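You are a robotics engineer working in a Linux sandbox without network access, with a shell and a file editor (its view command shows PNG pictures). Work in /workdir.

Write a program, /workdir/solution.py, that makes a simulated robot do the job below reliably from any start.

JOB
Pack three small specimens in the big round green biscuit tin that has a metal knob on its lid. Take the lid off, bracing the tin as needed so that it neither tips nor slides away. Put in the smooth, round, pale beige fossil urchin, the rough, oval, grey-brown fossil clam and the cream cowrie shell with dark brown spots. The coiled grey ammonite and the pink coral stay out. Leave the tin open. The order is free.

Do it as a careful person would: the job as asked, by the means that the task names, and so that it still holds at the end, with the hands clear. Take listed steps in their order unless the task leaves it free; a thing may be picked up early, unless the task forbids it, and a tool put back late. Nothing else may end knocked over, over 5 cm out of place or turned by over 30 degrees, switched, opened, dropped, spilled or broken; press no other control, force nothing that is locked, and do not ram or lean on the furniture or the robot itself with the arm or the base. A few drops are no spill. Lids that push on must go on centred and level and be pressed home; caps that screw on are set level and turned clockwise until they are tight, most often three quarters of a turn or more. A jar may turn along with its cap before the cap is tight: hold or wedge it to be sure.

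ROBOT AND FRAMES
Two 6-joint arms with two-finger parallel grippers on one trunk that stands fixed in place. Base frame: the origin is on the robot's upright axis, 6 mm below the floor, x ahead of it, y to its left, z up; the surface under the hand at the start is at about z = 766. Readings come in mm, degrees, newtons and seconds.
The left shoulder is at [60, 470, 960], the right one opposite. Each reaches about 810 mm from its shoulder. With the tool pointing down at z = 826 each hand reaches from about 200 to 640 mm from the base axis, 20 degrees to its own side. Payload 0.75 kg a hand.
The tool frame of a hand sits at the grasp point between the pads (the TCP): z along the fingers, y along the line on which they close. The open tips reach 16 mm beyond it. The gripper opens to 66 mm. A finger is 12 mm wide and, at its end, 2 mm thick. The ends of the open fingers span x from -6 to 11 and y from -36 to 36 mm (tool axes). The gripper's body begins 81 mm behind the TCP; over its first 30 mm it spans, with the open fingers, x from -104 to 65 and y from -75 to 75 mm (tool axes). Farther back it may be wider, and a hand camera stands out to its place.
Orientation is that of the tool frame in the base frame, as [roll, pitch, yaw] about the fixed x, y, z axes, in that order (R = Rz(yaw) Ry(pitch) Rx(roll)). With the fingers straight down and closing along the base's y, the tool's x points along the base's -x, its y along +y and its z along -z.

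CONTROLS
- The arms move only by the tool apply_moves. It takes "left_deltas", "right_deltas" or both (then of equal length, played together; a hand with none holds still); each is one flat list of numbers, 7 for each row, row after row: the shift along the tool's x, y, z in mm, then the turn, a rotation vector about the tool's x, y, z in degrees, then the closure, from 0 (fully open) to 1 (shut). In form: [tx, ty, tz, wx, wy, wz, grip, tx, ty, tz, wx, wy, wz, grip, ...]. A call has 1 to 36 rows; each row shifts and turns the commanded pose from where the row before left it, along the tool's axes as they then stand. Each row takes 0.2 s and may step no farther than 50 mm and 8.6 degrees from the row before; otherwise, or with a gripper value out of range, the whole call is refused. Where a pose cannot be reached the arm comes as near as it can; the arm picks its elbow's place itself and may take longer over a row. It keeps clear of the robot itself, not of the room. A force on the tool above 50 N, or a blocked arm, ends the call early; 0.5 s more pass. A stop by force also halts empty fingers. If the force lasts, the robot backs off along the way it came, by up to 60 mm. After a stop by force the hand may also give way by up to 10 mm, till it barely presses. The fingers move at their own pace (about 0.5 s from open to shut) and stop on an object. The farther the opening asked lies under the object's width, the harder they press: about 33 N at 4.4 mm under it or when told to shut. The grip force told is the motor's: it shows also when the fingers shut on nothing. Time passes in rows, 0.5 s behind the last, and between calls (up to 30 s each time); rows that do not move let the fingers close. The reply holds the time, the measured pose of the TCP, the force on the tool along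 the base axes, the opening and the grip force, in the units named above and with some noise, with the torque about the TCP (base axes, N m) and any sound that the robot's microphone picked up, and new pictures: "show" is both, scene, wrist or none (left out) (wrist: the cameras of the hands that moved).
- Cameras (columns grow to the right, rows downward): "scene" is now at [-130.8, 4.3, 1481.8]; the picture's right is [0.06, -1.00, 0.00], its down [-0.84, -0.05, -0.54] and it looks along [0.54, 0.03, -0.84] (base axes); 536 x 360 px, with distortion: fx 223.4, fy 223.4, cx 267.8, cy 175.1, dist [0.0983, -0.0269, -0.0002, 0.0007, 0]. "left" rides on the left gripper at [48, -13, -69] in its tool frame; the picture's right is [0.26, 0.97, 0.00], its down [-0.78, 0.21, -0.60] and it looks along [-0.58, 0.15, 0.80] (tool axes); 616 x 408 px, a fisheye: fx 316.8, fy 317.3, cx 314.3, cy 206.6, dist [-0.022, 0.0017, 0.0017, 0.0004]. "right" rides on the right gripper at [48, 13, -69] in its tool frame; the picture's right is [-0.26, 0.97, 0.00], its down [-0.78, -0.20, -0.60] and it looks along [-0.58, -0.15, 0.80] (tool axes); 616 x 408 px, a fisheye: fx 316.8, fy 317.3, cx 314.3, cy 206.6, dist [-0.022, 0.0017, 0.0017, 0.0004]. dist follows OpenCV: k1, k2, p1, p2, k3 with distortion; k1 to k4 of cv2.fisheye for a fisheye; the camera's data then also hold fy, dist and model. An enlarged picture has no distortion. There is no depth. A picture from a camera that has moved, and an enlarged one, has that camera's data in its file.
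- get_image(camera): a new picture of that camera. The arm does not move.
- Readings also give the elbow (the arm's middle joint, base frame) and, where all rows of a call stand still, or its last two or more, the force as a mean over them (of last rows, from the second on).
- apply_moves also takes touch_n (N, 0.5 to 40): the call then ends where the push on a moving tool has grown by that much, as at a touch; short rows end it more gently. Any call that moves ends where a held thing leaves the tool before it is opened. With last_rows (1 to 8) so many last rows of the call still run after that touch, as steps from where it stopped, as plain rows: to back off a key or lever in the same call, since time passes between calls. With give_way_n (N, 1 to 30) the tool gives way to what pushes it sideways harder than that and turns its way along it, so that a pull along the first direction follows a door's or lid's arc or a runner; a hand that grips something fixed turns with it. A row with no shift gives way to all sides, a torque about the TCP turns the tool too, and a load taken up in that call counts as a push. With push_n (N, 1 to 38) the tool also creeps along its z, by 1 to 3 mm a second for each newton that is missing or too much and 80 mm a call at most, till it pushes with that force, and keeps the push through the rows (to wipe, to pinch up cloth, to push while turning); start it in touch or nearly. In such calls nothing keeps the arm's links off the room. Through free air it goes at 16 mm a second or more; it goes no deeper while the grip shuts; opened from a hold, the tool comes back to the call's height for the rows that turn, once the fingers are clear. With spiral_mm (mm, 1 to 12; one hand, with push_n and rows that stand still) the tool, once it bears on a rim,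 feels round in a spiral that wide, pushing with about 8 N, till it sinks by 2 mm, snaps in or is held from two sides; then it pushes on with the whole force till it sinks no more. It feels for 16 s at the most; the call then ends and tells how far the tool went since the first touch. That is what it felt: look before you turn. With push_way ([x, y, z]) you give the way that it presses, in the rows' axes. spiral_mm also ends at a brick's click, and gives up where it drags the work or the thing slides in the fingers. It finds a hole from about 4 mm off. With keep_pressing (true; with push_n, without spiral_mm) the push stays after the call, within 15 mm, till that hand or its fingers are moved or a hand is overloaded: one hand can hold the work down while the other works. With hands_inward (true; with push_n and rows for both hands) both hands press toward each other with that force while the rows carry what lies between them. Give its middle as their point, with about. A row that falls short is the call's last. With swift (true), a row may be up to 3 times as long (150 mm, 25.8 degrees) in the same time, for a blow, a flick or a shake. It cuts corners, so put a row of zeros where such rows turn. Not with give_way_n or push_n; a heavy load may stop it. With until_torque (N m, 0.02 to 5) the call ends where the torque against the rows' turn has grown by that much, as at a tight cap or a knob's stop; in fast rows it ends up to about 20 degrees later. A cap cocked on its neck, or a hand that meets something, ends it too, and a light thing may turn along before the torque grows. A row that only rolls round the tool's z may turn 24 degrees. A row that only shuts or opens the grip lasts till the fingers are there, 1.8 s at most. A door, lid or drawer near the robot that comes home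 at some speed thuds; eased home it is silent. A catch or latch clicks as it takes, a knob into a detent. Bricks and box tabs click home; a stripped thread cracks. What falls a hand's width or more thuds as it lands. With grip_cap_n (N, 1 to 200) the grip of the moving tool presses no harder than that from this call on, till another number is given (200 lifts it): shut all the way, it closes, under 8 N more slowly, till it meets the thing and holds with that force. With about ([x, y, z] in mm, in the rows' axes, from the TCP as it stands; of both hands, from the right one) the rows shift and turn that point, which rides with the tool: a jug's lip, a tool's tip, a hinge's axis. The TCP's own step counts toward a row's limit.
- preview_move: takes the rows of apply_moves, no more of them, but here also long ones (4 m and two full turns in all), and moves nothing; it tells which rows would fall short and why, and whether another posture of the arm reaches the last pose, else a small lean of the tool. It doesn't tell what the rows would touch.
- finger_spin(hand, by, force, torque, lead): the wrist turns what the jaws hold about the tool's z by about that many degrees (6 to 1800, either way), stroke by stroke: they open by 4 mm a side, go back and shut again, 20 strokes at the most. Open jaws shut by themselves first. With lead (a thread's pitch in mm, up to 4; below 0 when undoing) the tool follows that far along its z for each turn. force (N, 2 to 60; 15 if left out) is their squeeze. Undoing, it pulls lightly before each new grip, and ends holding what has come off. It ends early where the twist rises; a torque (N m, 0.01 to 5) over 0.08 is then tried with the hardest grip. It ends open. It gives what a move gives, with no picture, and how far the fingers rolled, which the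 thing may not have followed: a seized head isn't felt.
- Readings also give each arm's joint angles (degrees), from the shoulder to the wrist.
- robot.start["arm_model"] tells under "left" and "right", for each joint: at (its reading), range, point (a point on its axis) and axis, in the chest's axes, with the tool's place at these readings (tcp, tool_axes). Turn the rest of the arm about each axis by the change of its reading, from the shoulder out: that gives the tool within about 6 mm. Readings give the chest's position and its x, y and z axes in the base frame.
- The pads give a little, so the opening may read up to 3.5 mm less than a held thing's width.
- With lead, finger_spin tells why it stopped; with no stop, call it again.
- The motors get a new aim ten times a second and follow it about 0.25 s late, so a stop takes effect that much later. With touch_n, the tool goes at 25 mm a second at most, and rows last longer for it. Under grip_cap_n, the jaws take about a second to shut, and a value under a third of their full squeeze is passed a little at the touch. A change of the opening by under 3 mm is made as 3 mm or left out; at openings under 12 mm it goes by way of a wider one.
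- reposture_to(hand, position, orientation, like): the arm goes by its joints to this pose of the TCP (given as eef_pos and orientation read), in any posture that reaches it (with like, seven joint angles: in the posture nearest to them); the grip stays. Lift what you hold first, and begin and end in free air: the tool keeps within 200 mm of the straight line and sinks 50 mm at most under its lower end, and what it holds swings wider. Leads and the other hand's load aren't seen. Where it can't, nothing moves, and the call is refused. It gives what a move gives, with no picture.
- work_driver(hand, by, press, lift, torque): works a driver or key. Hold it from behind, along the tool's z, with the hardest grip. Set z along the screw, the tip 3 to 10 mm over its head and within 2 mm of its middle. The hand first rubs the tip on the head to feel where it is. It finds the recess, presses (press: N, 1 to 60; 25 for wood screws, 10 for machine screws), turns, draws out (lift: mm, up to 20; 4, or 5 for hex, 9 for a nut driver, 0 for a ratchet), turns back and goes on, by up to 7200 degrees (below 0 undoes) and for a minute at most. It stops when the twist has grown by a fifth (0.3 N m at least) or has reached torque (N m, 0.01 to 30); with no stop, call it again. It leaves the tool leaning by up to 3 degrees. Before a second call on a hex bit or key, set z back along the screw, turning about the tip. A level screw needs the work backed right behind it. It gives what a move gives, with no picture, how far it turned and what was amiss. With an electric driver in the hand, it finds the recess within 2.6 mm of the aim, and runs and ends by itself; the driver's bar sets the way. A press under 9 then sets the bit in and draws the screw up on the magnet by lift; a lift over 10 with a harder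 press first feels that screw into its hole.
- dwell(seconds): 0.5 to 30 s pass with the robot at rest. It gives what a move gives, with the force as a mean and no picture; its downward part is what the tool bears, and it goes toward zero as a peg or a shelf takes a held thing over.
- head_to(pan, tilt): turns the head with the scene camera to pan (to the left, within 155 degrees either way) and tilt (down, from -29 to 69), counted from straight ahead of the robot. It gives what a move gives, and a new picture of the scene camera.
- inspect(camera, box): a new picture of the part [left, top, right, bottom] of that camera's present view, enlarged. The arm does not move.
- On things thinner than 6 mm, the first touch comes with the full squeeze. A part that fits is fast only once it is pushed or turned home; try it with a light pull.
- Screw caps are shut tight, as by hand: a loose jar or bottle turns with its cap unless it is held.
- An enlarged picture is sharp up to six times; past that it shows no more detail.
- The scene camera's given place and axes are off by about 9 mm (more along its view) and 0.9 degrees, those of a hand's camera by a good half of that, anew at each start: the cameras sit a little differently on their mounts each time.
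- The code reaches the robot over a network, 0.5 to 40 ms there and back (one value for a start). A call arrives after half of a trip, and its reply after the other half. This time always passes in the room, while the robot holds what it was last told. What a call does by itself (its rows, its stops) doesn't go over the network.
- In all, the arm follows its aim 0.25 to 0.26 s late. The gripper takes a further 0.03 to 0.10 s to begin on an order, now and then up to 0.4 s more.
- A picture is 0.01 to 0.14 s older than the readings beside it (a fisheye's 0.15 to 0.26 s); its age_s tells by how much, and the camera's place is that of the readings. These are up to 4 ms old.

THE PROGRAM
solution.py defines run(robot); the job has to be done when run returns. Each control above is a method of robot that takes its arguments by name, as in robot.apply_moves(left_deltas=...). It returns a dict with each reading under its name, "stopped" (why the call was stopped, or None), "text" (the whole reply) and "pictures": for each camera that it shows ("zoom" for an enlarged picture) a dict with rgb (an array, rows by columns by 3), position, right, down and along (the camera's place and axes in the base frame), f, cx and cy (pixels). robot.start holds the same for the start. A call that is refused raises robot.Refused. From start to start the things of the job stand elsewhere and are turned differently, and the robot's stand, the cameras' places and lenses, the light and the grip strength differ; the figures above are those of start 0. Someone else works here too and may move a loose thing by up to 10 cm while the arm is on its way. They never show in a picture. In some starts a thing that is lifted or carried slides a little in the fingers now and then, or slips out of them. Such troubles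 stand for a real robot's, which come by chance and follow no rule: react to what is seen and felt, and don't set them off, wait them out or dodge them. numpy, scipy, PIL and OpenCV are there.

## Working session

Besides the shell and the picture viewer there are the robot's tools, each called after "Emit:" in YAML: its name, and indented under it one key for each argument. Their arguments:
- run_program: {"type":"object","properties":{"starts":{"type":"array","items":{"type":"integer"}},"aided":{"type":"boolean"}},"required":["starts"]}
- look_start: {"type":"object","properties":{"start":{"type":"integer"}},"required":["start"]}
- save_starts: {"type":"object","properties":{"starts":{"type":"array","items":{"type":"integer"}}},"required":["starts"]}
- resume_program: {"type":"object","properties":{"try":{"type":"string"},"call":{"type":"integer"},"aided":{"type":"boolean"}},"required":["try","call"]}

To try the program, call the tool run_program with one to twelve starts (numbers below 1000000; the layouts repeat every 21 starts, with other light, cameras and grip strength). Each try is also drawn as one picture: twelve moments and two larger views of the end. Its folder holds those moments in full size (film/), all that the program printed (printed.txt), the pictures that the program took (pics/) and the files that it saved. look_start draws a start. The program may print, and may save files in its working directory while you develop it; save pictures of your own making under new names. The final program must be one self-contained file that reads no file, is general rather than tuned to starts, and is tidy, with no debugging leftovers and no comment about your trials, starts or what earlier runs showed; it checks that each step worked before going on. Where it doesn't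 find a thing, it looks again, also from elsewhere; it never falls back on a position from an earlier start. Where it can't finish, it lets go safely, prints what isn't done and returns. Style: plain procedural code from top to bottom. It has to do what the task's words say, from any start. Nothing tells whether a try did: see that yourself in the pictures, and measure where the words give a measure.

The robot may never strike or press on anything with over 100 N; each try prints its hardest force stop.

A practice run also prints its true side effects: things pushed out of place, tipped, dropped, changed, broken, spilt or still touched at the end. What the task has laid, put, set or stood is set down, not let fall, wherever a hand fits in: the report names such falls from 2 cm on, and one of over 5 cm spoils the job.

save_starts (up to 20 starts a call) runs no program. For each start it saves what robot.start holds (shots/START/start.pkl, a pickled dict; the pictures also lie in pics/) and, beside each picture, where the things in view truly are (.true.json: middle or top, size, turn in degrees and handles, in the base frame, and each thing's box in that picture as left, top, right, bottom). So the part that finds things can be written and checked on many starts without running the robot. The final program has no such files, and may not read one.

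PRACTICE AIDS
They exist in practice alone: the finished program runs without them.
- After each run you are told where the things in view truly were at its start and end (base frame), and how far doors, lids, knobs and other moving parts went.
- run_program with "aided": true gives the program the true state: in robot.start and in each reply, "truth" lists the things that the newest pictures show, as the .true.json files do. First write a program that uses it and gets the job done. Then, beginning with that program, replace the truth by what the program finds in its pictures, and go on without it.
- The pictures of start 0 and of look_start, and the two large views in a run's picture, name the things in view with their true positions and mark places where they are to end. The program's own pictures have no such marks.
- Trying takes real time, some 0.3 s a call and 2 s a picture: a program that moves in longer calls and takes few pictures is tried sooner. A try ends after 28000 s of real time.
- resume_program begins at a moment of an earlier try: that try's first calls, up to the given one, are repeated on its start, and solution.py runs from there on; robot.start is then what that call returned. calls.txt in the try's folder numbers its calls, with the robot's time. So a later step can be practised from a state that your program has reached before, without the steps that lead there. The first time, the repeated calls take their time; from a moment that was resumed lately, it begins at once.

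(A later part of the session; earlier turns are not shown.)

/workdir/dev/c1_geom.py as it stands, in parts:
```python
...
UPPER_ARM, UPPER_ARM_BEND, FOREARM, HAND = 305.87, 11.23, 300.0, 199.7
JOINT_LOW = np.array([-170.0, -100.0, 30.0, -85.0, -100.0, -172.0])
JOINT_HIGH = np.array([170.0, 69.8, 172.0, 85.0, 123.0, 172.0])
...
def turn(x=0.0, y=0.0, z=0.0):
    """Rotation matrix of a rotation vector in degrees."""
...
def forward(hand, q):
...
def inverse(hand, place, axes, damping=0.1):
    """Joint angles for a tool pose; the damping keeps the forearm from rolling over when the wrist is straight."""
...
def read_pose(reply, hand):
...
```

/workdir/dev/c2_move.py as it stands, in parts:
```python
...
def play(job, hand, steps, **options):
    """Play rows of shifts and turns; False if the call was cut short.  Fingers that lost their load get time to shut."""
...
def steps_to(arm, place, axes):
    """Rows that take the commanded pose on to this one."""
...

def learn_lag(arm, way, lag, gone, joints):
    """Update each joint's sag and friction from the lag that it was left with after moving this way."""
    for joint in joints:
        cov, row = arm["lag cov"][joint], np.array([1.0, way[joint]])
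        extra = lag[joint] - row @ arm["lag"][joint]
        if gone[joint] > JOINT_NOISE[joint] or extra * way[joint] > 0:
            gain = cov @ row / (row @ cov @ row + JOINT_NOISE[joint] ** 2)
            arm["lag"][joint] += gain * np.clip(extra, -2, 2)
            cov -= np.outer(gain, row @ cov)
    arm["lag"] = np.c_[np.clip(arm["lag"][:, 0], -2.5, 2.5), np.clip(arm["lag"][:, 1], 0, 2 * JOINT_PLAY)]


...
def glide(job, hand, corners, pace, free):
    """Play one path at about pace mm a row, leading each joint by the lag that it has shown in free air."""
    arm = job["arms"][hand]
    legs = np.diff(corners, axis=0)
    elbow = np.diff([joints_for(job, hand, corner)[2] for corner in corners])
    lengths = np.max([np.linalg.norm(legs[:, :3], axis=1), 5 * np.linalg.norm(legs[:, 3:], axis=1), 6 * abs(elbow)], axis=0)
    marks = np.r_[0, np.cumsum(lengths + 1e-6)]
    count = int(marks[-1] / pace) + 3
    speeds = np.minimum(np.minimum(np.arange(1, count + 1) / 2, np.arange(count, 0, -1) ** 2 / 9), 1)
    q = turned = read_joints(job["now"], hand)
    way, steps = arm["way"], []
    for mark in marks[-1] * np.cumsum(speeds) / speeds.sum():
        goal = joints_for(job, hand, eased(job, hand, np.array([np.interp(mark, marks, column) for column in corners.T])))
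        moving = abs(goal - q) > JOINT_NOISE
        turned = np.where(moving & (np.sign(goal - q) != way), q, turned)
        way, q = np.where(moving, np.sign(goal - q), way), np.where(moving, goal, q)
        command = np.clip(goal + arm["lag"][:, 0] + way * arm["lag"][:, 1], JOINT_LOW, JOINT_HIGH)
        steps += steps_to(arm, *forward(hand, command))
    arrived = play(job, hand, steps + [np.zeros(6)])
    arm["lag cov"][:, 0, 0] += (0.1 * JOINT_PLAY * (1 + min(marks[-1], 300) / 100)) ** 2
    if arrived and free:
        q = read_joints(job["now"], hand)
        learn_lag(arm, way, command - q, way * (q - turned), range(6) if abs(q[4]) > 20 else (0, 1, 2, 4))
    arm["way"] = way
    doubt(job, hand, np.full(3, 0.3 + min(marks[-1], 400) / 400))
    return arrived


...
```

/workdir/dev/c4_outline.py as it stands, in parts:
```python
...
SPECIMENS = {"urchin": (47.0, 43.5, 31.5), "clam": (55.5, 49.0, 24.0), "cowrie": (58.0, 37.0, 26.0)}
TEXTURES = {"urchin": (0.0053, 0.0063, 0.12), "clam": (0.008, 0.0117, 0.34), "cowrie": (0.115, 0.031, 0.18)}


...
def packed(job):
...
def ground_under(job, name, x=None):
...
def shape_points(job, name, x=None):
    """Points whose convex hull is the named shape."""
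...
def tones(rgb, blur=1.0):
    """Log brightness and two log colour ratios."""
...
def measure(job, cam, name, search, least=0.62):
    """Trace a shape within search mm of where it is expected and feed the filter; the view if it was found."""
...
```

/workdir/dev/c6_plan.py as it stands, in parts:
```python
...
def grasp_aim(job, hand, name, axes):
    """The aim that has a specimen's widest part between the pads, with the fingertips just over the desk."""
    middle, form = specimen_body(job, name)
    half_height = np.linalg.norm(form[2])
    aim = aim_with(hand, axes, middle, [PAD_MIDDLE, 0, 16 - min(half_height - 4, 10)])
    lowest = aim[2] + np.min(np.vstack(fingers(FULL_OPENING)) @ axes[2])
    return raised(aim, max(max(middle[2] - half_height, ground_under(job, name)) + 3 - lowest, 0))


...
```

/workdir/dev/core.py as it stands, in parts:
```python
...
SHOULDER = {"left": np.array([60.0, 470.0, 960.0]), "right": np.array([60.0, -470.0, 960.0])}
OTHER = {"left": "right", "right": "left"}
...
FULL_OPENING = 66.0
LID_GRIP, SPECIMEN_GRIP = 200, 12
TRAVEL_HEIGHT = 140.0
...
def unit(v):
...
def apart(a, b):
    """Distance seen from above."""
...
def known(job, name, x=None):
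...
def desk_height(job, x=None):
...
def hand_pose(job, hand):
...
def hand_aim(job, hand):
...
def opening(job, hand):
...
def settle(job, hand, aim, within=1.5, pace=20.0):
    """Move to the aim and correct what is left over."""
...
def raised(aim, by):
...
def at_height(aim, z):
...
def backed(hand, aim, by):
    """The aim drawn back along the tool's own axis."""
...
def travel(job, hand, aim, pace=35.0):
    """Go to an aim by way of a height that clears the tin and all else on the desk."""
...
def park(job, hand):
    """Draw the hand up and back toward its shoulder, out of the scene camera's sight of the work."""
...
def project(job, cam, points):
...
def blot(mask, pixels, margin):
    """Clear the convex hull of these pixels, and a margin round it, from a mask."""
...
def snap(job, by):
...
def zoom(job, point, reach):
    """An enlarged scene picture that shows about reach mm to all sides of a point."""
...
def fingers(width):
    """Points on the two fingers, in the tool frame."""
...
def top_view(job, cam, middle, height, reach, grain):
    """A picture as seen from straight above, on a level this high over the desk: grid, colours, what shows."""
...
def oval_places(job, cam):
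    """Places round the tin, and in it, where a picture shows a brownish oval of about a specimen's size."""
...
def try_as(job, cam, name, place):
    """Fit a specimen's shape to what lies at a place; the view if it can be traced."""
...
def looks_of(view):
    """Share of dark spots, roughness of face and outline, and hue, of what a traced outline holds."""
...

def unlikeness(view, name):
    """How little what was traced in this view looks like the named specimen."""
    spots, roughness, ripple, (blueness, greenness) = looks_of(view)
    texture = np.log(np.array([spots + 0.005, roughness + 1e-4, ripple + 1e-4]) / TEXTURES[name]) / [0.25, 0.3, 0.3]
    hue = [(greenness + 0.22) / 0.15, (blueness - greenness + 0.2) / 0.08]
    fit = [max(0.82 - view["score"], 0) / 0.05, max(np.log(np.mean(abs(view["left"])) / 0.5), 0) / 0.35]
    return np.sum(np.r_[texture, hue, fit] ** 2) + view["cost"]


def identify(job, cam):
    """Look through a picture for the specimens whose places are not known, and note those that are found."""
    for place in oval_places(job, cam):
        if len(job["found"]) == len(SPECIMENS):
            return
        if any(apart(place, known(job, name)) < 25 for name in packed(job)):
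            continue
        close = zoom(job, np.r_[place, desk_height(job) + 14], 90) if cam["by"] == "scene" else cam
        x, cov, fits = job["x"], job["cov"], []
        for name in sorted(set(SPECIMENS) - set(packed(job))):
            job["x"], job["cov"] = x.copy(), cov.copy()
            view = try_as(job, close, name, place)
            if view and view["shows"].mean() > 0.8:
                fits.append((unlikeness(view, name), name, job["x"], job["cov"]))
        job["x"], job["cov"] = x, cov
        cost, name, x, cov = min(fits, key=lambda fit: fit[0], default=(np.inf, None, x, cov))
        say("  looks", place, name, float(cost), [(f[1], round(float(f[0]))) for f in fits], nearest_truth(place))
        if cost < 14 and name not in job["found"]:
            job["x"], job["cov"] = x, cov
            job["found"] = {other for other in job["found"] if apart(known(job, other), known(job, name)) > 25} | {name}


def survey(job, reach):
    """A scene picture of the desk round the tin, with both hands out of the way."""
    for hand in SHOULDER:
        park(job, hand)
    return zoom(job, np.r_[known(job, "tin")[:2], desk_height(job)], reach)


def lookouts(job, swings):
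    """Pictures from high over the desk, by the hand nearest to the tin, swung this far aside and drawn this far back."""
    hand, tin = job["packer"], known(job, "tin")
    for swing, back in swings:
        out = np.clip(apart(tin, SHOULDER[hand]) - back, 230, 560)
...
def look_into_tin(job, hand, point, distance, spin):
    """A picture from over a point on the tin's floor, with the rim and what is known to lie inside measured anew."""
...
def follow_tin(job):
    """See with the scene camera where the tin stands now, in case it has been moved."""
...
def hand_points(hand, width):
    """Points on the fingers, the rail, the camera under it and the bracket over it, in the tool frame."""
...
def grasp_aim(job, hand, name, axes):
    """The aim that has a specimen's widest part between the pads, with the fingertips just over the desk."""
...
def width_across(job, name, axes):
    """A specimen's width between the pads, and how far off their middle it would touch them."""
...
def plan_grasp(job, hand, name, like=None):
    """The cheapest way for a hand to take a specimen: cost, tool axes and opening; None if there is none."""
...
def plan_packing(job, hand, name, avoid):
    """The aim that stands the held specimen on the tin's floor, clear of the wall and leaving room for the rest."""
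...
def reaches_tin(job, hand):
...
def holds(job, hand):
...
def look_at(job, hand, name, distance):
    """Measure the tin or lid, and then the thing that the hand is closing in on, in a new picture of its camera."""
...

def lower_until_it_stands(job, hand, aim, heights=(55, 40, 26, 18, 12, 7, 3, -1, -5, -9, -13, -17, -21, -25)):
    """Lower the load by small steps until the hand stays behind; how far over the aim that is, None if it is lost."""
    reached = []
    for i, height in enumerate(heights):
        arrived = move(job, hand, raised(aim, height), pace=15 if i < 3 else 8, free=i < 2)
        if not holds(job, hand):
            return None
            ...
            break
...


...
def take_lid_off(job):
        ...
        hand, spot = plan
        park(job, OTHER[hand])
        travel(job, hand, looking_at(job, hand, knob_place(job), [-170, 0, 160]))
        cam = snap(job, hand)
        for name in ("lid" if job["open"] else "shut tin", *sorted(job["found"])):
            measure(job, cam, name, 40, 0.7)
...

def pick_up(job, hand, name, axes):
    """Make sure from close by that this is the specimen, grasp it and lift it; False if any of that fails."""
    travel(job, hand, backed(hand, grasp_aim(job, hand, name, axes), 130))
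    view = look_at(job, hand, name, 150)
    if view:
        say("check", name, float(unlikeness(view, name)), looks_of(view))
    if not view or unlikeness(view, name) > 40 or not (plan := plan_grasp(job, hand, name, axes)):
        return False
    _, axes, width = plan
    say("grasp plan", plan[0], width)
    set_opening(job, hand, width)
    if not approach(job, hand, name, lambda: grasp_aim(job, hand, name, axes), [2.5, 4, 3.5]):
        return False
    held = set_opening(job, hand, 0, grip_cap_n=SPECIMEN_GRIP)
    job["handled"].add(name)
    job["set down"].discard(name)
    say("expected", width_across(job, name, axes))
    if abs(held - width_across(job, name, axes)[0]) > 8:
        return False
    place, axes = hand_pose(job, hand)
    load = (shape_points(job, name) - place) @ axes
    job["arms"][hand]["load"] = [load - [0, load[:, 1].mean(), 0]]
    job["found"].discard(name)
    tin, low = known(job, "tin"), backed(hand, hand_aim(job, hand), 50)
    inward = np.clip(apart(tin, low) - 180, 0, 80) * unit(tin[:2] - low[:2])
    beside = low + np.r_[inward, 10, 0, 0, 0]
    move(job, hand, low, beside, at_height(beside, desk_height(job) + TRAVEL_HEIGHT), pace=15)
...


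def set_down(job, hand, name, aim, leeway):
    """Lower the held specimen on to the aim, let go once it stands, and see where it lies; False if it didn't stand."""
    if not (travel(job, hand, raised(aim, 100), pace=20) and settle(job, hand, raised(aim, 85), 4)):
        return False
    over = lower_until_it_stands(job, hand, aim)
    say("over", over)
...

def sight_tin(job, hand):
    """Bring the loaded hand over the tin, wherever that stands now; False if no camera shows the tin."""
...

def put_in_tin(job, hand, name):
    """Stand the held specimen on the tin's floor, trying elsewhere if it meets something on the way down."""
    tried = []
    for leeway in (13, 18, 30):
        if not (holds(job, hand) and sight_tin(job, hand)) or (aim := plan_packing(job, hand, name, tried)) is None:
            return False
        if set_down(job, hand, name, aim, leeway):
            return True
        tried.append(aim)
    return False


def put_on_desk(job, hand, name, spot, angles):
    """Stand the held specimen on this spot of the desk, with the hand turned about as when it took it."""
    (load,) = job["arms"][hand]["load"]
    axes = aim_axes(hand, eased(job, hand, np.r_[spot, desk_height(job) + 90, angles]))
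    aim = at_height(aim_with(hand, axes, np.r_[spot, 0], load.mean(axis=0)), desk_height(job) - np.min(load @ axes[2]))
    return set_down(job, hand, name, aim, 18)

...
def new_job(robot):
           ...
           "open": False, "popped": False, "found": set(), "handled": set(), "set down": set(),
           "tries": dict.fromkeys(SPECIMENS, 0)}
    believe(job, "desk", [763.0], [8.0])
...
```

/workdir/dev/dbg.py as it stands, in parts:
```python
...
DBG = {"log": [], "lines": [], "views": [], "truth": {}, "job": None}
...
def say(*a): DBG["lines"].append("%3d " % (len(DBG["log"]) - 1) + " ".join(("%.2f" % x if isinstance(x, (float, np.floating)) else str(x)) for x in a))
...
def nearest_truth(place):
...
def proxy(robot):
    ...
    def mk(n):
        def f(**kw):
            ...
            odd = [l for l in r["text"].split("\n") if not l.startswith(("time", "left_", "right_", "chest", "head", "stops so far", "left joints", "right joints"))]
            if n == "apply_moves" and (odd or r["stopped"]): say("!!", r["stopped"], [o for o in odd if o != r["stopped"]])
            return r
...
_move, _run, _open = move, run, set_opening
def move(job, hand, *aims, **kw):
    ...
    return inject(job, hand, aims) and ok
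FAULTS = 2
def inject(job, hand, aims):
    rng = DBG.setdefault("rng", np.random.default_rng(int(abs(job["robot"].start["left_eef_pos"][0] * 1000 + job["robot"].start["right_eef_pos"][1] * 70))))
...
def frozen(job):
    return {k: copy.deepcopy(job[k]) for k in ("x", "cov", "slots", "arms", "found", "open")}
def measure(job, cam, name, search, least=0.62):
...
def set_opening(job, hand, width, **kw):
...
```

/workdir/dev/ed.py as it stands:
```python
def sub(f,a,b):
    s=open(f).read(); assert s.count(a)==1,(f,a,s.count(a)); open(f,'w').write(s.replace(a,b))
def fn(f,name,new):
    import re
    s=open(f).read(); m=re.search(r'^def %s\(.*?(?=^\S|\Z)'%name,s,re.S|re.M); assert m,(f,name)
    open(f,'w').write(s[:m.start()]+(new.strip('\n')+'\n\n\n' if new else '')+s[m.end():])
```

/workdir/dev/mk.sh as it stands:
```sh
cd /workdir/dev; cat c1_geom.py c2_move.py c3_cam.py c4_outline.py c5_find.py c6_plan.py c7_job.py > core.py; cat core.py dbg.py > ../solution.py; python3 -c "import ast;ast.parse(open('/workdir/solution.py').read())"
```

```bash
cd /workdir/dev; python3 - <<'E'
from ed import *
sub('c4_outline.py','''TEXTURES = {"urchin": (0.0053, 0.0063, 0.12), "clam": (0.008, 0.0117, 0.34), "cowrie": (0.115, 0.031, 0.18)}
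''','''TEXTURES = {"urchin": (0.0053, 0.0063, 0.12), "clam": (0.008, 0.0117, 0.32), "cowrie": (0.115, 0.030, 0.18)}
COWRIE_UNDERSIDE = (0.028, 0.024, 0.22)
''')
sub('c5_find.py','''def unlikeness(view, name):
    """How little what was traced in this view looks like the named specimen."""
    spots, roughness, ripple, (blueness, greenness) = looks_of(view)
    texture = np.log(np.array([spots + 0.005, roughness + 1e-4, ripple + 1e-4]) / TEXTURES[name]) / [0.25, 0.3, 0.3]
''','''def unlikeness(job, view, name):
    """How little what was traced in this view looks like the named specimen."""
    spots, roughness, ripple, (blueness, greenness) = looks_of(view)
    seen = np.array([spots + 0.005, roughness + 1e-4, ripple + 1e-4])
    texture = np.log(seen / TEXTURES[name]) / [0.25, 0.3, 0.3]
    if name == "cowrie" and name in job["handled"]:
        texture = min(texture, np.log(seen / COWRIE_UNDERSIDE) / [0.55, 0.4, 0.3], key=np.linalg.norm)
''')
fn('c5_find.py','identify','''
def has_changed(job, place):
    """Whether the latest survey shows something else at this place than the first one did."""
    first, latest = (top_view(job, job["surveys"][i], place, 14, 24, 2.0) for i in (0, -1))
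    change = np.linalg.norm(tones(latest[1], 2) - tones(first[1], 2), axis=2)
    say("  change", place, float(np.mean(change * first[2] * latest[2])), nearest_truth(place))
    return np.mean(change * first[2] * latest[2]) > 0.15


def identify(job, cam):
    """Look through a picture for the specimens whose places are not known, and note those that are found.

    What has lain in its place all along has to match more closely than what has newly come there.
    """
    for place in oval_places(job, cam):
        if len(job["found"]) == len(SPECIMENS):
            return
        if any(apart(place, known(job, name)) < 25 for name in packed(job)):
            continue
        close = zoom(job, np.r_[place, desk_height(job) + 14], 90) if cam["by"] == "scene" else cam
        x, cov, fits = job["x"], job["cov"], []
        for name in sorted(set(SPECIMENS) - set(packed(job))):
            job["x"], job["cov"] = x.copy(), cov.copy()
            view = try_as(job, close, name, place)
            if view and view["shows"].mean() > 0.8:
                fits.append((unlikeness(job, view, name), name, job["x"], job["cov"]))
        job["x"], job["cov"] = x, cov
        if not fits:
            continue
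        cost, name, x, cov = min(fits, key=lambda fit: fit[0])
        expected = has_changed(job, place) or apart(place, known(job, name)) < 25
        say("  looks", place, name, float(cost), [(f[1], round(float(f[0]))) for f in fits], expected, nearest_truth(place))
        if name not in job["found"] and cost < (24 if expected else 11 if name in job["handled"] else 14):
            job["x"], job["cov"] = x, cov
            job["found"] = {other for other in job["found"] if apart(known(job, other), known(job, name)) > 25} | {name}
''')
fn('c5_find.py','survey','''
def survey(job, reach):
    """A scene picture of the desk round the tin, with both hands out of the way."""
    for hand in SHOULDER:
        park(job, hand)
    job["surveys"].append(zoom(job, np.r_[known(job, "tin")[:2], desk_height(job)], reach))
    for hand in SHOULDER:
        place, axes = hand_pose(job, hand)
        blot(job["surveys"][-1]["clear"], project(job, job["surveys"][-1], place + hand_points(hand, FULL_OPENING) @ axes.T), 4)
    return job["surveys"][-1]
'''.replace('''    job["surveys"].append(zoom(job, np.r_[known(job, "tin")[:2], desk_height(job)], reach))
''','''    cam = zoom(job, np.r_[known(job, "tin")[:2], desk_height(job)], reach)
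''').replace('''    return job["surveys"][-1]''','''    job["surveys"].append(cam)
    return cam''').replace('job["surveys"][-1]','cam'))
sub('c7_job.py','''           "tries": dict.fromkeys(SPECIMENS, 0)}''','''           "surveys": [], "tries": dict.fromkeys(SPECIMENS, 0)}''')
fn('c7_job.py','pick_up','''
def pick_up(job, hand, name, axes):
    """Make sure from close by that this is the specimen, grasp it and lift it a little; False if any of that fails."""
    travel(job, hand, backed(hand, grasp_aim(job, hand, name, axes), 130))
    view = look_at(job, hand, name, 150)
    if view:
        say("check", name, float(unlikeness(job, view, name)), looks_of(view))
    if not view or unlikeness(job, view, name) > 32 or not (plan := plan_grasp(job, hand, name, axes)):
        return False
    _, axes, width = plan
    say("grasp plan", plan[0], width)
    set_opening(job, hand, width)
    if not approach(job, hand, name, lambda: grasp_aim(job, hand, name, axes), [2.5, 4, 3.5]):
        return False
    job["handled"].add(name)
    job["set down"].discard(name)
    say("expected", width_across(job, name, axes))
    if not grip_specimen(job, hand, width_across(job, name, axes)[0]):
        return False
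    place, axes = hand_pose(job, hand)
    load = (shape_points(job, name) - place) @ axes
    job["arms"][hand]["load"] = [load - [0, load[:, 1].mean(), 0]]
    job["found"].discard(name)
    move(job, hand, backed(hand, hand_aim(job, hand), 42), pace=12)
    return holds(job, hand)
''')
sub('c7_job.py','def pick_up(','''def grip_specimen(job, hand, width):
    """Shut the fingers gently on something this wide, rising a little if their tips catch on the desk."""
    set_opening(job, hand, 0, grip_cap_n=SPECIMEN_GRIP)
    grip = hand_aim(job, hand)
    for rise in (2, 3.5, 5):
        if opening(job, hand) > width + 3:
            move(job, hand, raised(grip, rise), free=False)
    return abs(opening(job, hand) - width) < 8


def pick_up(''')
sub('c7_job.py','''    if not (travel(job, hand, raised(aim, 100), pace=20) and settle(job, hand, raised(aim, 85), 4)):
        return False
''','''    if apart(hand_aim(job, hand), aim) > 4 and not settle(job, hand, raised(aim, 88), 4):
        return False
''')
sub('c7_job.py','def set_down(','''def carry_over(job, hand, aim):
    """Bring the held specimen over an aim, keeping it low until it is away from the desk's edge."""
    tin, here, safe = known(job, "tin"), hand_aim(job, hand), desk_height(job) + TRAVEL_HEIGHT
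    inward = np.clip(apart(tin, here) - 180, 0, 80) * unit(tin[:2] - here[:2])
    beside = here + np.r_[inward, 15, 0, 0, 0]
    return move(job, hand, beside, at_height(beside, safe), at_height(aim, safe), raised(aim, 95), pace=20)


def set_down(''')
fn('c7_job.py','sight_tin','')
fn('c7_job.py','put_in_tin','''
def put_in_tin(job, hand, name):
    """Stand the held specimen on the tin's floor, planning anew if the tin has moved or something is in the way."""
    tried = []
    for leeway in (13, 13, 18, 30):
        follow_tin(job)
        tin = known(job, "tin")
        if not holds(job, hand) or (aim := plan_packing(job, hand, name, tried)) is None or not carry_over(job, hand, aim):
            return False
        from_afar = follow_tin(job)
        if not (measure(job, snap(job, hand), "rim", 25) or from_afar):
            park(job, hand)
        elif apart(tin, known(job, "tin")) < 12:
            tried.append(aim + np.r_[known(job, "tin")[:2] - tin[:2], 0, 0, 0, 0])
            if set_down(job, hand, name, tried[-1], leeway):
                return True
    return False
''')
sub('c7_job.py','heights=(55, 40, 26, 18, 12, 7, 3,','heights=(42, 28, 19, 12, 7, 3,')
sub('c7_job.py','''    park(job, OTHER[hand])
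    if not pick_up(job, hand, name, axes):''','''    park(job, OTHER[hand])
    if reaches_tin(job, hand):
        look_into_tin(job, hand, known(job, "tin"), 170, 0)
    if not pick_up(job, hand, name, axes):''')
sub('dbg.py','("x", "cov", "slots", "arms", "found", "open")','("x", "cov", "slots", "arms", "found", "open", "handled")')
sub('dbg.py','FAULTS = 2\n','''FAULTS = 0
PROBE = 1
_approach = approach
def approach(job, hand, name, aim_now, tol):
    ok = _approach(job, hand, name, aim_now, tol)
    if ok and PROBE and name != "knob":
        a = aim_now(); out = []
        for h in np.arange(-2, -21, -2.5):
            _move(job, hand, raised(a, h), pace=8, free=False)
            p, R = hand_pose(job, hand)
            out.append((round(float(p[2] + np.min(np.vstack(fingers(opening(job, hand))) @ R[2]) - desk_height(job)), 1), round(job["now"][hand + "_wrist_force"][2])))
            if out[-1][1] > 18: break
        say("probe", hand, name, a[3:], job["arms"][hand]["mount"][2], out)
        _move(job, hand, raised(a, 25)); _move(job, hand, raised(a, 10)); _move(job, hand, a, pace=10, free=False)
    return ok
''')
E
bash mk.sh; python3 lint.py core.py | grep -v "unused local\| say"
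```

```text
UNDEFINED measure report
UNDEFINED has_changed nearest_truth
UNDEFINED identify nearest_truth
UNDEFINED bare_desk note_room
unused globals {'run'}
long lines []
```

Emit:
run_program:
  starts: [17,25,26,29,32]
  aided: true

```text
start 17: the program ran to its end; ended at 262 s after 175 calls; force stops 0; side effects: none; picture: runs/016_start17/film.png
truly, at the start (base frame, mm): round tin middle [563.0, -697.0, 807.0], turned -133.0 degrees; fossil urchin middle [390.0, -557.0, 780.0], turned -170.0 degrees; fossil clam middle [507.0, -426.0, 776.0], turned 66.0 degrees; cowrie shell middle [602.0, -477.0, 777.0], turned 31.0 degrees; lid middle [563.0, -697.0, 852.0], turned -133.0 degrees
truly, at the end (base frame, mm): round tin middle [563.0, -695.0, 807.0], turned -133.0 degrees; fossil urchin middle [580.0, -664.0, 784.0], turned 129.0 degrees; fossil clam middle [542.0, -707.0, 780.0], turned 21.0 degrees; cowrie shell middle [612.0, -718.0, 781.0], turned -28.0 degrees
truly, parts that move: right table drawer slides from 0 (shut) to 290 (open) mm: 0 at the start, 0 to 0 on the way, 0 at the end; ink pad lid turns from 0 (shut) to 172 (open) degrees: 167.7 at the start, 167.7 to 167.7 on the way, 167.7 at the end; specimen scale tare button slides from 0 (shut) to 2 (open) mm: -0 at the start, -0 to -0 on the way, -0 at the end
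Done.

start 25: the program ran to its end; ended at 272 s after 183 calls; force stops 0; side effects: none; picture: runs/016_start25/film.png
truly, at the start (base frame, mm): round tin middle [490.0, 59.0, 811.0], turned -87.0 degrees; fossil urchin middle [334.0, -109.0, 784.0], turned 14.0 degrees; fossil clam middle [292.0, 54.0, 780.0], turned 22.0 degrees; cowrie shell middle [424.0, 237.0, 781.0], turned -127.0 degrees; lid middle [490.0, 59.0, 856.0], turned -87.0 degrees; door bolt middle [380.0, -387.0, 1041.0], slid to 0.0 (shut 0.0, open 18.0); pink coral middle [596.0, -117.0, 796.0], turned -57.0 degrees; ink pad middle [611.0, 301.0, 775.0], turned -78.0 degrees
truly, at the end (base frame, mm): round tin middle [488.0, 60.0, 811.0], turned -87.0 degrees; fossil urchin middle [491.0, 84.0, 788.0], turned 29.0 degrees; fossil clam middle [465.0, 31.0, 784.0], turned -129.0 degrees; cowrie shell middle [524.0, 27.0, 785.0], turned 136.0 degrees; door bolt middle [380.0, -387.0, 1041.0], slid to 0.0 (shut 0.0, open 18.0); lid middle [400.0, 427.0, 785.0], turned -50.0 degrees
truly, parts that move: door bolt slides from 0 (shut) to 18 (open) mm: 0 at the start, 0 to 0 on the way, 0 at the end; specimen scale tare button slides from 0 (shut) to 2 (open) mm: -0 at the start, -0 to -0 on the way, -0 at the end; ink pad lid turns from 0 (shut) to 172 (open) degrees: 152.1 at the start, 152.1 to 152.1 on the way, 152.1 at the end
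Done.

start 26: the program ran to its end; ended at 262 s after 184 calls; force stops 0; side effects: none; picture: runs/016_start26/film.png
truly, at the start (base frame, mm): round tin middle [535.0, 99.0, 798.0], turned -84.0 degrees; fossil urchin middle [364.0, -48.0, 771.0], turned 42.0 degrees; fossil clam middle [329.0, 132.0, 767.0], turned -12.0 degrees; cowrie shell middle [475.0, 269.0, 770.0], turned -58.0 degrees; lid middle [535.0, 99.0, 844.0], turned -84.0 degrees; door bolt middle [436.0, -393.0, 1029.0], slid to 0.0 (shut 0.0, open 18.0); pink coral middle [648.0, -73.0, 784.0], turned -54.0 degrees; specimen dish middle [648.0, -71.0, 772.0], turned -84.0 degrees
truly, at the end (base frame, mm): round tin middle [534.0, 99.0, 798.0], turned -84.0 degrees; fossil urchin middle [581.0, 64.0, 775.0], turned 75.0 degrees; fossil clam middle [519.0, 60.0, 771.0], turned 39.0 degrees; cowrie shell middle [553.0, 119.0, 774.0], turned 0.0 degrees; door bolt middle [436.0, -393.0, 1029.0], slid to 0.0 (shut 0.0, open 18.0)
truly, parts that move: door bolt slides from 0 (shut) to 18 (open) mm: 0 at the start, 0 to 0 on the way, 0 at the end; right table drawer slides from 0 (shut) to 290 (open) mm: 0 at the start, 0 to 0 on the way, 0 at the end; ink pad lid turns from 0 (shut) to 172 (open) degrees: 161 at the start, 161 to 161 on the way, 161 at the end; specimen scale tare button slides from 0 (shut) to 2 (open) mm: -0 at the start, -0 to -0 on the way, -0 at the end
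Done.

start 29: the program ran to its end; ended at 402 s after 262 calls; force stops 0; side effects: none; picture: runs/016_start29/film.png
truly, at the start (base frame, mm): round tin middle [532.0, -32.0, 808.0], turned -95.0 degrees; fossil urchin middle [484.0, -172.0, 781.0], turned 24.0 degrees; fossil clam middle [482.0, 121.0, 777.0], turned 94.0 degrees; cowrie shell middle [418.0, 215.0, 778.0], turned -179.0 degrees; lid middle [532.0, -32.0, 853.0], turned -95.0 degrees; pink coral middle [611.0, -222.0, 793.0], turned -65.0 degrees; specimen dish middle [610.0, -220.0, 781.0], turned -95.0 degrees; right table drawer middle [498.0, 102.0, 676.0], slid to 0.0 (shut 0.0, open 290.0); ink pad middle [688.0, 190.0, 772.0], turned -86.0 degrees
truly, at the end (base frame, mm): round tin middle [532.0, -30.0, 808.0], turned -95.0 degrees; fossil urchin middle [586.0, -18.0, 785.0], turned -48.0 degrees; fossil clam middle [540.0, -46.0, 781.0], turned 16.0 degrees; cowrie shell middle [532.0, 23.0, 782.0], turned -134.0 degrees; door bolt middle [342.0, -496.0, 1038.0], slid to 0.0 (shut 0.0, open 18.0)
truly, parts that move: right table drawer slides from 0 (shut) to 290 (open) mm: 0 at the start, 0 to 0 on the way, 0 at the end; door bolt slides from 0 (shut) to 18 (open) mm: 0 at the start, 0 to 0 on the way, 0 at the end; specimen scale tare button slides from 0 (shut) to 2 (open) mm: -0 at the start, -0 to -0 on the way, -0 at the end; ink pad lid turns from 0 (shut) to 172 (open) degrees: 158.5 at the start, 158.5 to 158.5 on the way, 158.5 at the end
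Done.

start 32: the program ran to its end; ended at 299 s after 201 calls; force stops 0; side effects: none; picture: runs/016_start32/film.png
truly, at the start (base frame, mm): round tin middle [718.0, 533.0, 801.0], turned -50.0 degrees; fossil urchin middle [738.0, 364.0, 774.0], turned 12.0 degrees; fossil clam middle [621.0, 397.0, 771.0], turned 146.0 degrees; cowrie shell middle [500.0, 599.0, 772.0], turned 111.0 degrees; lid middle [718.0, 533.0, 847.0], turned -50.0 degrees
truly, at the end (base frame, mm): round tin middle [714.0, 532.0, 801.0], turned -50.0 degrees; fossil urchin middle [736.0, 582.0, 778.0], turned 38.0 degrees; fossil clam middle [781.0, 531.0, 775.0], turned 153.0 degrees; cowrie shell middle [726.0, 522.0, 776.0], turned 176.0 degrees
truly, parts that move: right table drawer slides from 0 (shut) to 290 (open) mm: 0 at the start, 0 to 0 on the way, 0 at the end; specimen scale tare button slides from 0 (shut) to 2 (open) mm: -0 at the start, -0 to -0 on the way, -0 at the end; ink pad lid turns from 0 (shut) to 172 (open) degrees: 165.7 at the start, 165.7 to 165.7 on the way, 165.7 at the end; door bolt slides from 0 (shut) to 18 (open) mm: 0 at the start, 0 to 0 on the way, 0 at the end
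Done.
```

```bash
cd /workdir; grep -h probe runs/016*/dbg.txt | sed 's/  */ /g' | cut -c1-200; python3 dev/summ.py 016; grep -h ' change ' runs/016*/dbg.txt | awk '$1>50' | cut -c1-100 | head -30
```

```text
 66 probe right cowrie [ 0. 0. 26.8] 6.21 [(2.6, 5), (2.5, 11), (2.5, 12), (2.5, 15), (2.4, 18), (2.3, 21)]
107 probe right urchin [ 0. 0. -36.4] 6.21 [(3.4, 6), (2.4, 9), (2.3, 12), (2.0, 22)]
149 probe right clam [ 0. 0. 42.6] 6.21 [(4.1, 9), (4.0, 12), (3.9, 15), (3.6, 20)]
 69 probe left cowrie [ 0. 0. 82.5] -11.65 [(1.9, 7), (1.7, 12), (1.6, 16), (1.6, 20)]
110 probe left clam [ 1.4 6.9 78.8] -11.65 [(1.9, 7), (1.8, 12), (1.7, 18), (1.7, 20)]
156 probe left urchin [ 19.6 -7.8 -20.8] -11.65 [(2.2, 8), (2.2, 10), (2.2, 12), (2.2, 15), (2.3, 14), (2.1, 18), (2.1, 18), (2.1, 19)]
 79 probe left urchin [ 13.7 -2.9 -11.8] -4.13 [(3.9, 8), (3.8, 11), (3.7, 13), (3.7, 16), (3.8, 21)]
120 probe left cowrie [ 5.4 -4.4 -38.9] -4.13 [(0.8, 6), (-0.1, 10), (-0.2, 14), (-0.2, 18), (-0.2, 21)]
160 probe left clam [ 5. 4.9 44.5] -4.13 [(0.9, 8), (0.9, 13), (0.8, 16), (0.8, 24)]
 71 probe right urchin [ 9.3 10.5 47.9] 4.11 [(1.5, 9), (1.3, 9), (1.4, 13), (1.4, 15), (1.3, 18), (1.3, 20)]
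113 probe left cowrie [ 0. 0. 36.1] 5.93 [(3.0, 11), (3.0, 14), (3.0, 18), (3.0, 20)]
153 probe right cowrie [ 1. -6.9 -82. ] 4.11 [(3.6, 5), (3.5, 13), (3.5, 17), (3.5, 19)]
195 probe left clam [ 0. 0. -51.9] 5.93 [(2.2, 6), (2.1, 9), (2.2, 11), (1.7, 16), (1.6, 14), (1.4, 19)]
237 probe right clam [13.7 2.8 11.5] 4.11 [(2.9, 14), (2.9, 15), (2.9, 16), (2.9, 19)]
 73 probe left clam [ 19.4 -8.2 -22.1] -3.76 [(2.8, 5), (0.6, 5), (-0.5, 5), (-0.6, 8), (-0.6, 8), (-1.0, 15), (-1.2, 18), (-1.3, 20)]
119 probe left urchin [33.4 11. 16.1] -3.76 [(6.1, 6), (2.1, 6), (-0.0, 6), (-0.3, 6), (-0.3, 9), (-0.3, 8), (-0.4, 11), (-0.6, 14)]
175 probe left cowrie [ 0. 0. -82.2] -3.76 [(3.7, 9), (3.7, 14), (3.5, 18), (3.4, 21)]
016_start17 chk co4 ur8 cl2 | over 1.70 -4.36 -2.41 | 29:pop | lid  [ 326.6 -737.7 17.9 -0.4 -0.3] | rel li:0/0 sh:3/5 ur:4/1 l:5/1 | F 36@23 | nmiss 4 Done.
016_start25 chk co3 cl3 ur6 | over -0.83 0.75 -5.18 | 33:pop | lid  [410.4 429.7 11.9 -2.1 1.5] | rel li:0/0 sh:3/5 l:4/6 ur:4/2 | F 33@181 | nmiss 4 Done.
016_start26 chk ur5 co9 cl3 | over 1.55 1.41 1.34 | 42:pop | lid  [408.9 453.9 12.2 -1.5 1.4] | rel li:0/0 ur:2/9 sh:3/3 l:0/15 | F 36@142 | nmiss 4 Done.
016_start29 chk ur9 co8 co5 cl11 cl5 | over 0.92 -1.12 0.07 -1.23 0.91 | 32:pop 46:reach 47:reach | lid  [461.8 379.8 13.5 -1.3 2. ] | rel li:0/0 ur:2/14 sh:0/1 sh:1/22 l:0/0 l:4/5 | F 35@260 | nmiss 7 Done.
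016_start32 chk cl18 ur5 co4 co10 | over -4.48 3.32 -2.34 | 32:pop | lid  [455.9 809.4 16.4 0.9 -0.3] | rel li:0/0 l:-1/18 ur:2/13 sh:1/12 | F 37@197 | nmiss 4 Done.
158   change [515.  536.1] 0.22 TRUE cowrie shell 4 tilt 0
```

```bash
cd /workdir/dev; cat > t10.py <<'E'
from off import *
for run,hand,a,b in (('012_start7','left',43,64),('016_start29','left',44,52),('014_start15','left',36,58)):
    L=pickle.load(open('/workdir/runs/%s/log.pkl'%run,'rb'))
    s=L[0][2]; place,axes=read_pose(s,hand)
    R=Rotation.from_euler("xyz", np.round(s[hand + "_orientation"], -1), degrees=True).as_matrix(); p=place+HAND*(R-axes)[:,2]
    print(run)
    for i,(n,kw,r) in enumerate(L):
        if n=='apply_moves' and hand+'_deltas' in kw:
            qs=[]
            for row in np.reshape(kw[hand+'_deltas'],(-1,7)):
                p=p+R@row[:3]; R=R@turn(*row[3:6]); qs.append(inverse(hand,p,R,.001)[2:])
            if a<=i<=b:
                m,M=read_pose(r,hand)
                print(i,((m-p)@R).round(1),np.degrees(Rotation.from_matrix(R.T@M).as_rotvec()).round(1),'q',r[hand+'_joint angles'][3:],'REACH' if 'out of reach' in r['text'] else '')
                if 'out of reach' in r['text']: print('     ',np.array(qs)[:9].round(0).tolist(), r['text'].split('out of reach')[1][:200].split('\n')[0])
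E
python3 t10.py | cut -c1-420
```

```text
012_start7
43 [ 0.8 -0.9 -8.2] [ 0.3  0.5 -0.1] q [134.9, -3.0, -4.1, -1.9] 
44 [-3.5 -0.4 -9.7] [ 0.3 -0.3 -0.1] q [134.9, -2.9, -5.3, -2.0] 
45 [ 7.  -0.9  0.7] [-0.   1.5 -0.2] q [134.9, -2.6, -5.3, -2.0] 
46 [ 7.  -1.8  0.6] [ 0.3  1.5 -0.3] q [134.9, -4.9, -5.3, 0.5] 
47 [53.7 -5.1 55.9] [0.4 0.8 0.2] q [136.4, -9.5, -0.8, 5.3] REACH
      [[135.0, 3.0, -5.0, 1.0], [136.0, 3.0, -5.0, 1.0], [137.0, 3.0, -5.0, 1.0], [133.0, 1.0, 3.0, 4.0], [133.0, 0.0, 5.0, 4.0], [133.0, 0.0, 8.0, 4.0], [132.0, 1.0, 11.0, 4.0], [131.0, 1.0, 14.0, 3.0], [130.0, 1.0, 15.0, 3.0]] , approached as far as the arm can: row 4 (row 4: the arm can't take that pose from this posture; short by 8.0 mm and 2.0 degrees)
48 [52.2 -5.6 56.4] [0.3 1.  0.2] q [129.9, -1.6, 15.8, -2.4] 
49 [52.3 -5.3 56.4] [0.3 1.  0.3] q [129.9, -1.9, 15.8, -2.1] 
50 [ 6.7 -8.8 66.1] [-0.7 -1.   0.2] q [81.6, -4.0, 106.1, -2.3] 
53 [ 24.2 -12.   58.6] [-0.3  0.4  0.5] q [85.7, 11.8, 51.8, -47.4] 
55 [ 24.2 -12.   58.6] [-0.3  0.4  0.5] q [85.7, 11.8, 51.8, -47.4] 
56 [23.9 -9.7 58.4] [-0.9  0.5  0.6] q [85.3, 11.7, 51.8, -48.3] 
58 [26.1 -8.7 59.6] [-0.8  0.5  0.5] q [84.3, 13.4, 44.8, -48.8] 
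60 [24.3 -9.7 59.5] [-0.1  0.6  0.6] q [81.4, 14.6, 42.6, -49.3] 
62 [25.2 -6.8 57.9] [-0.2  0.5  0.7] q [78.6, 14.9, 40.5, -49.5] 
64 [21.5 -0.5 56.1] [-1.1 -0.3  1.1] q [78.7, 14.9, 39.8, -49.5] 
016_start29
44 [ 7.   1.5 -0.7] [-0.1  1.4 -0.1] q [136.5, -8.0, -9.9, 4.6] 
45 [ 7.   0.2 -0.8] [ 0.4  1.4 -0.2] q [136.5, -10.5, -10.0, 7.1] 
46 [50.7 -1.9 46.5] [-0.2  0.6  0. ] q [137.1, -17.0, -2.6, 14.7] REACH
      [[136.0, 7.0, -9.0, -4.0], [136.0, 7.0, -7.0, -4.0], [136.0, 6.0, -5.0, -4.0], [138.0, 7.0, -6.0, -5.0], [133.0, -5.0, 3.0, 8.0], [133.0, -6.0, 5.0, 9.0], [133.0, -6.0, 8.0, 9.0], [132.0, -6.0, 11.0, 8.0], [131.0, -5.0, 12.0, 8.0]] , approached as far as the arm can: row 5 (row 5: the arm can't take that pose from this posture; short by 13.0 mm and 2.0 degrees)
47 [90.  -6.1 88.9] [-0.3  0.3  0.3] q [135.7, -18.8, -1.1, 16.7] REACH
      [[132.0, -4.0, 9.0, 6.0], [127.0, -2.0, 18.0, 4.0], [129.0, -2.0, 17.0, 4.0], [128.0, -2.0, 18.0, 5.0], [128.0, -2.0, 18.0, 5.0], [127.0, -3.0, 19.0, 5.0], [126.0, -3.0, 21.0, 6.0], [125.0, -4.0, 22.0, 6.0], [124.0, -3.0, 24.0, 6.0]] , approached as far as the arm can: row 2 (row 2: the arm can't take that pose from this posture; short by 7.0 mm and 4.0 degrees)
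48 [89.4 -7.  88.8] [-0.4  0.5  0.3] q [135.5, -19.2, -0.7, 17.3] 
49 [  4.1 -13.7 123.9] [-0.8 -0.2 -0.2] q [81.6, -1.2, 105.6, -1.3] 
014_start15
36 [31.9  3.3 23.2] [-0.1  4.1 -0.2] q [38.5, 3.5, 47.3, -1.3] 
37 [27.6  3.1 20.9] [ 0.   3.8 -0.3] q [36.9, 3.5, 48.2, -1.2] 
38 [-11.1  -0.7  -6.3] [ 0.2  2.  -0.1] q [134.1, 14.9, 0.9, -12.6] REACH
      [[40.0, -3.0, 46.0, 1.0], [44.0, -3.0, 44.0, 1.0], [48.0, -3.0, 42.0, 1.0], [51.0, -3.0, 40.0, 1.0], [55.0, -3.0, 39.0, 1.0], [58.0, -3.0, 37.0, 1.0], [61.0, -3.0, 36.0, 1.0], [64.0, -3.0, 34.0, 1.0], [68.0, -3.0, 33.0, 1.0]] , approached as far as the arm can: row 32 (row 32: the arm can't take that pose from this posture; short by 8.0 mm and 2.0 degrees)
39 [-11.9   1.9  -7.7] [ 0.1  2.4 -0.3] q [136.6, -1.8, -4.5, 3.8] 
40 [-4.7  3.1 -8.6] [ 0.1  2.7 -0.3] q [135.3, -4.1, -3.9, 5.9] 
41 [-10.6   1.6  -8.9] [ 0.2  2.  -0.3] q [136.7, 0.5, -7.7, 1.9] 
42 [-11.1   1.   -9.3] [ 0.4  1.9 -0.1] q [136.8, -0.8, -10.3, 2.4] 
43 [-10.1   2.6 -10.1] [ 0.2  2.  -0.2] q [137.1, 0.4, -12.1, 1.1] 
44 [ -3.6   2.5 -11.4] [ 0.4  3.2 -0. ] q [136.5, -0.4, -12.7, 1.7] 
45 [-9.7  2.  -9.1] [0.4 2.1 0. ] q [137.0, -0.4, -14.3, 1.6] 
46 [-9.3  1.8 -9.6] [0.4 2.2 0.1] q [137.0, -0.3, -15.2, 1.6] 
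47 [-10.7   1.5 -10.6] [0.5 2.  0.2] q [137.0, -0.4, -15.9, 1.5] 
48 [-13.9   1.6 -11.7] [ 0.3  1.3 -0.1] q [137.1, 1.1, -17.2, 0.4] 
49 [ -8.8   1.4 -13.6] [ 0.5  2.2 -0.1] q [136.4, 0.2, -17.6, 1.3] 
50 [ 3.8  1.4 -5.7] [0.3 3.9 0. ] q [136.4, -2.0, -17.6, 2.8] 
51 [ 3.8  2.2 -5.4] [-0.1  4.1 -0.4] q [136.3, 0.0, -17.3, 1.6] 
52 [18.3  1.2 11.1] [-0.2  2.8 -0.1] q [135.2, -8.5, -0.9, 10.3] REACH
      [[137.0, -1.0, -22.0, -1.0], [137.0, -1.0, -20.0, -1.0], [137.0, -1.0, -17.0, -1.0], [137.0, -1.0, -14.0, -1.0], [137.0, -2.0, -11.0, 0.0], [139.0, -3.0, -11.0, 1.0], [139.0, -2.0, -12.0, 0.0], [135.0, 1.0, -2.0, -3.0], [135.0, 9.0, -1.0, -11.0]] , approached as far as the arm can: row 8 (row 8: the arm can't take that pose from this posture; short by 10.0 mm and 2.0 degrees)
53 [16.4  4.2 12.3] [-0.4  3.  -0.2] q [131.0, 7.7, 6.2, -6.0] 
54 [16.5  3.1 12.2] [-0.1  3.  -0.3] q [131.0, 9.8, 6.3, -8.0] 
55 [-0.8  6.1  5.4] [ 0.4  0.6 -0.5] q [81.2, 1.6, 104.9, 0.1] 
```

```bash
cd /workdir/dev; python3 - <<'E'
from ed import *
sub('c6_plan.py','ground_under(job, name)) + 3 - lowest','ground_under(job, name)) + 5 - lowest')
sub('c2_move.py','def learn_lag(','''def follow(job, hand, commands):
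    """Command these joint angles in turn; as rows can't take the wrist through straight, it goes by its joints there."""
    arm, steps = job["arms"][hand], []
    for command in commands:
        place, axes = forward(hand, command)
        if inverse(hand, *arm["command"])[4] * command[4] < 0:
            if not play(job, hand, steps):
                return False
            orientation = Rotation.from_matrix(axes).as_euler("xyz", degrees=True)
            job["now"] = job["robot"].reposture_to(hand=hand, position=place.tolist(), orientation=orientation.tolist(),
                                                   like=job["now"][hand + "_joint angles"])
            arm["command"], steps = read_pose(job["now"], hand) if job["now"]["stopped"] else (place, axes), []
        steps += steps_to(arm, place, axes)
    return play(job, hand, steps + [np.zeros(6)])


def learn_lag(''')
sub('c2_move.py','way, steps = arm["way"], []','way, commands = arm["way"], []')
sub('c2_move.py','''        command = np.clip(goal + arm["lag"][:, 0] + way * arm["lag"][:, 1], JOINT_LOW, JOINT_HIGH)
        steps += steps_to(arm, *forward(hand, command))
    arrived = play(job, hand, steps + [np.zeros(6)])
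''','''        commands.append(np.clip(goal + arm["lag"][:, 0] + way * arm["lag"][:, 1], JOINT_LOW, JOINT_HIGH))
    arrived = follow(job, hand, commands)
''')
sub('c2_move.py','learn_lag(arm, way, command - q,','learn_lag(arm, way, commands[-1] - q,')
sub('dbg.py','PROBE = 1','PROBE = 0')
sub('dbg.py','''if n == "apply_moves" and (odd or r["stopped"]): say(''','''if n == "reposture_to": say("!! repost", np.array(r[kw["hand"] + "_eef_pos"]) - kw["position"], r["time"] - DBG["log"][-2][2]["time"], kw["like"], r[kw["hand"] + "_joint angles"], odd)
            if n == "apply_moves" and (odd or r["stopped"]): say(''')
E
bash mk.sh
```

```text
(no output)
```

Emit:
run_program:
  starts: [29,15]
  aided: true

```text
start 29: the program ran to its end; ended at 377 s after 235 calls; force stops 0; side effects: none; picture: runs/017_start29/film.png
truly, at the start (base frame, mm): round tin middle [532.0, -32.0, 808.0], turned -95.0 degrees; fossil urchin middle [484.0, -172.0, 781.0], turned 24.0 degrees; fossil clam middle [482.0, 121.0, 777.0], turned 94.0 degrees; cowrie shell middle [418.0, 215.0, 778.0], turned -179.0 degrees; lid middle [532.0, -32.0, 853.0], turned -95.0 degrees; pink coral middle [611.0, -222.0, 793.0], turned -65.0 degrees; specimen dish middle [610.0, -220.0, 781.0], turned -95.0 degrees; right table drawer middle [498.0, 102.0, 676.0], slid to 0.0 (shut 0.0, open 290.0); ink pad middle [688.0, 190.0, 772.0], turned -86.0 degrees
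truly, at the end (base frame, mm): round tin middle [533.0, -32.0, 808.0], turned -96.0 degrees; fossil urchin middle [583.0, -9.0, 785.0], turned -45.0 degrees; fossil clam middle [531.0, -44.0, 781.0], turned -111.0 degrees; cowrie shell middle [521.0, 20.0, 782.0], turned -133.0 degrees; door bolt middle [342.0, -496.0, 1038.0], slid to 0.0 (shut 0.0, open 18.0)
truly, parts that move: right table drawer slides from 0 (shut) to 290 (open) mm: 0 at the start, 0 to 0 on the way, 0 at the end; door bolt slides from 0 (shut) to 18 (open) mm: 0 at the start, 0 to 0 on the way, 0 at the end; specimen scale tare button slides from 0 (shut) to 2 (open) mm: -0 at the start, -0 to -0 on the way, -0 at the end; ink pad lid turns from 0 (shut) to 172 (open) degrees: 158.5 at the start, 158.5 to 158.5 on the way, 158.5 at the end
Done.

start 15: the program ran to its end; ended at 318 s after 199 calls; force stops 0; side effects: none; picture: runs/017_start15/film.png
truly, at the start (base frame, mm): round tin middle [540.0, -55.0, 812.0], turned -97.0 degrees; fossil urchin middle [286.0, -202.0, 785.0], turned -139.0 degrees; fossil clam middle [372.0, -5.0, 782.0], turned -67.0 degrees; cowrie shell middle [529.0, 204.0, 783.0], turned 81.0 degrees; lid middle [540.0, -55.0, 858.0], turned -97.0 degrees; door bolt middle [339.0, -515.0, 1043.0], slid to 0.0 (shut 0.0, open 18.0); pink coral middle [615.0, -247.0, 797.0], turned -67.0 degrees; specimen dish middle [614.0, -245.0, 785.0], turned -97.0 degrees
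truly, at the end (base frame, mm): round tin middle [539.0, -53.0, 812.0], turned -96.0 degrees; fossil urchin middle [575.0, 8.0, 789.0], turned -162.0 degrees; fossil clam middle [574.0, -68.0, 786.0], turned -179.0 degrees; cowrie shell middle [504.0, -48.0, 787.0], turned 7.0 degrees; door bolt middle [339.0, -515.0, 1043.0], slid to 0.0 (shut 0.0, open 18.0)
truly, parts that move: door bolt slides from 0 (shut) to 18 (open) mm: 0 at the start, 0 to 0 on the way, 0 at the end; right table drawer slides from 0 (shut) to 290 (open) mm: 0 at the start, 0 to 0 on the way, 0 at the end; specimen scale tare button slides from 0 (shut) to 2 (open) mm: -0 at the start, -0 to -0 on the way, -0 at the end; ink pad lid turns from 0 (shut) to 172 (open) degrees: 152.6 at the start, 152.6 to 152.6 on the way, 152.6 at the end
Done.
```

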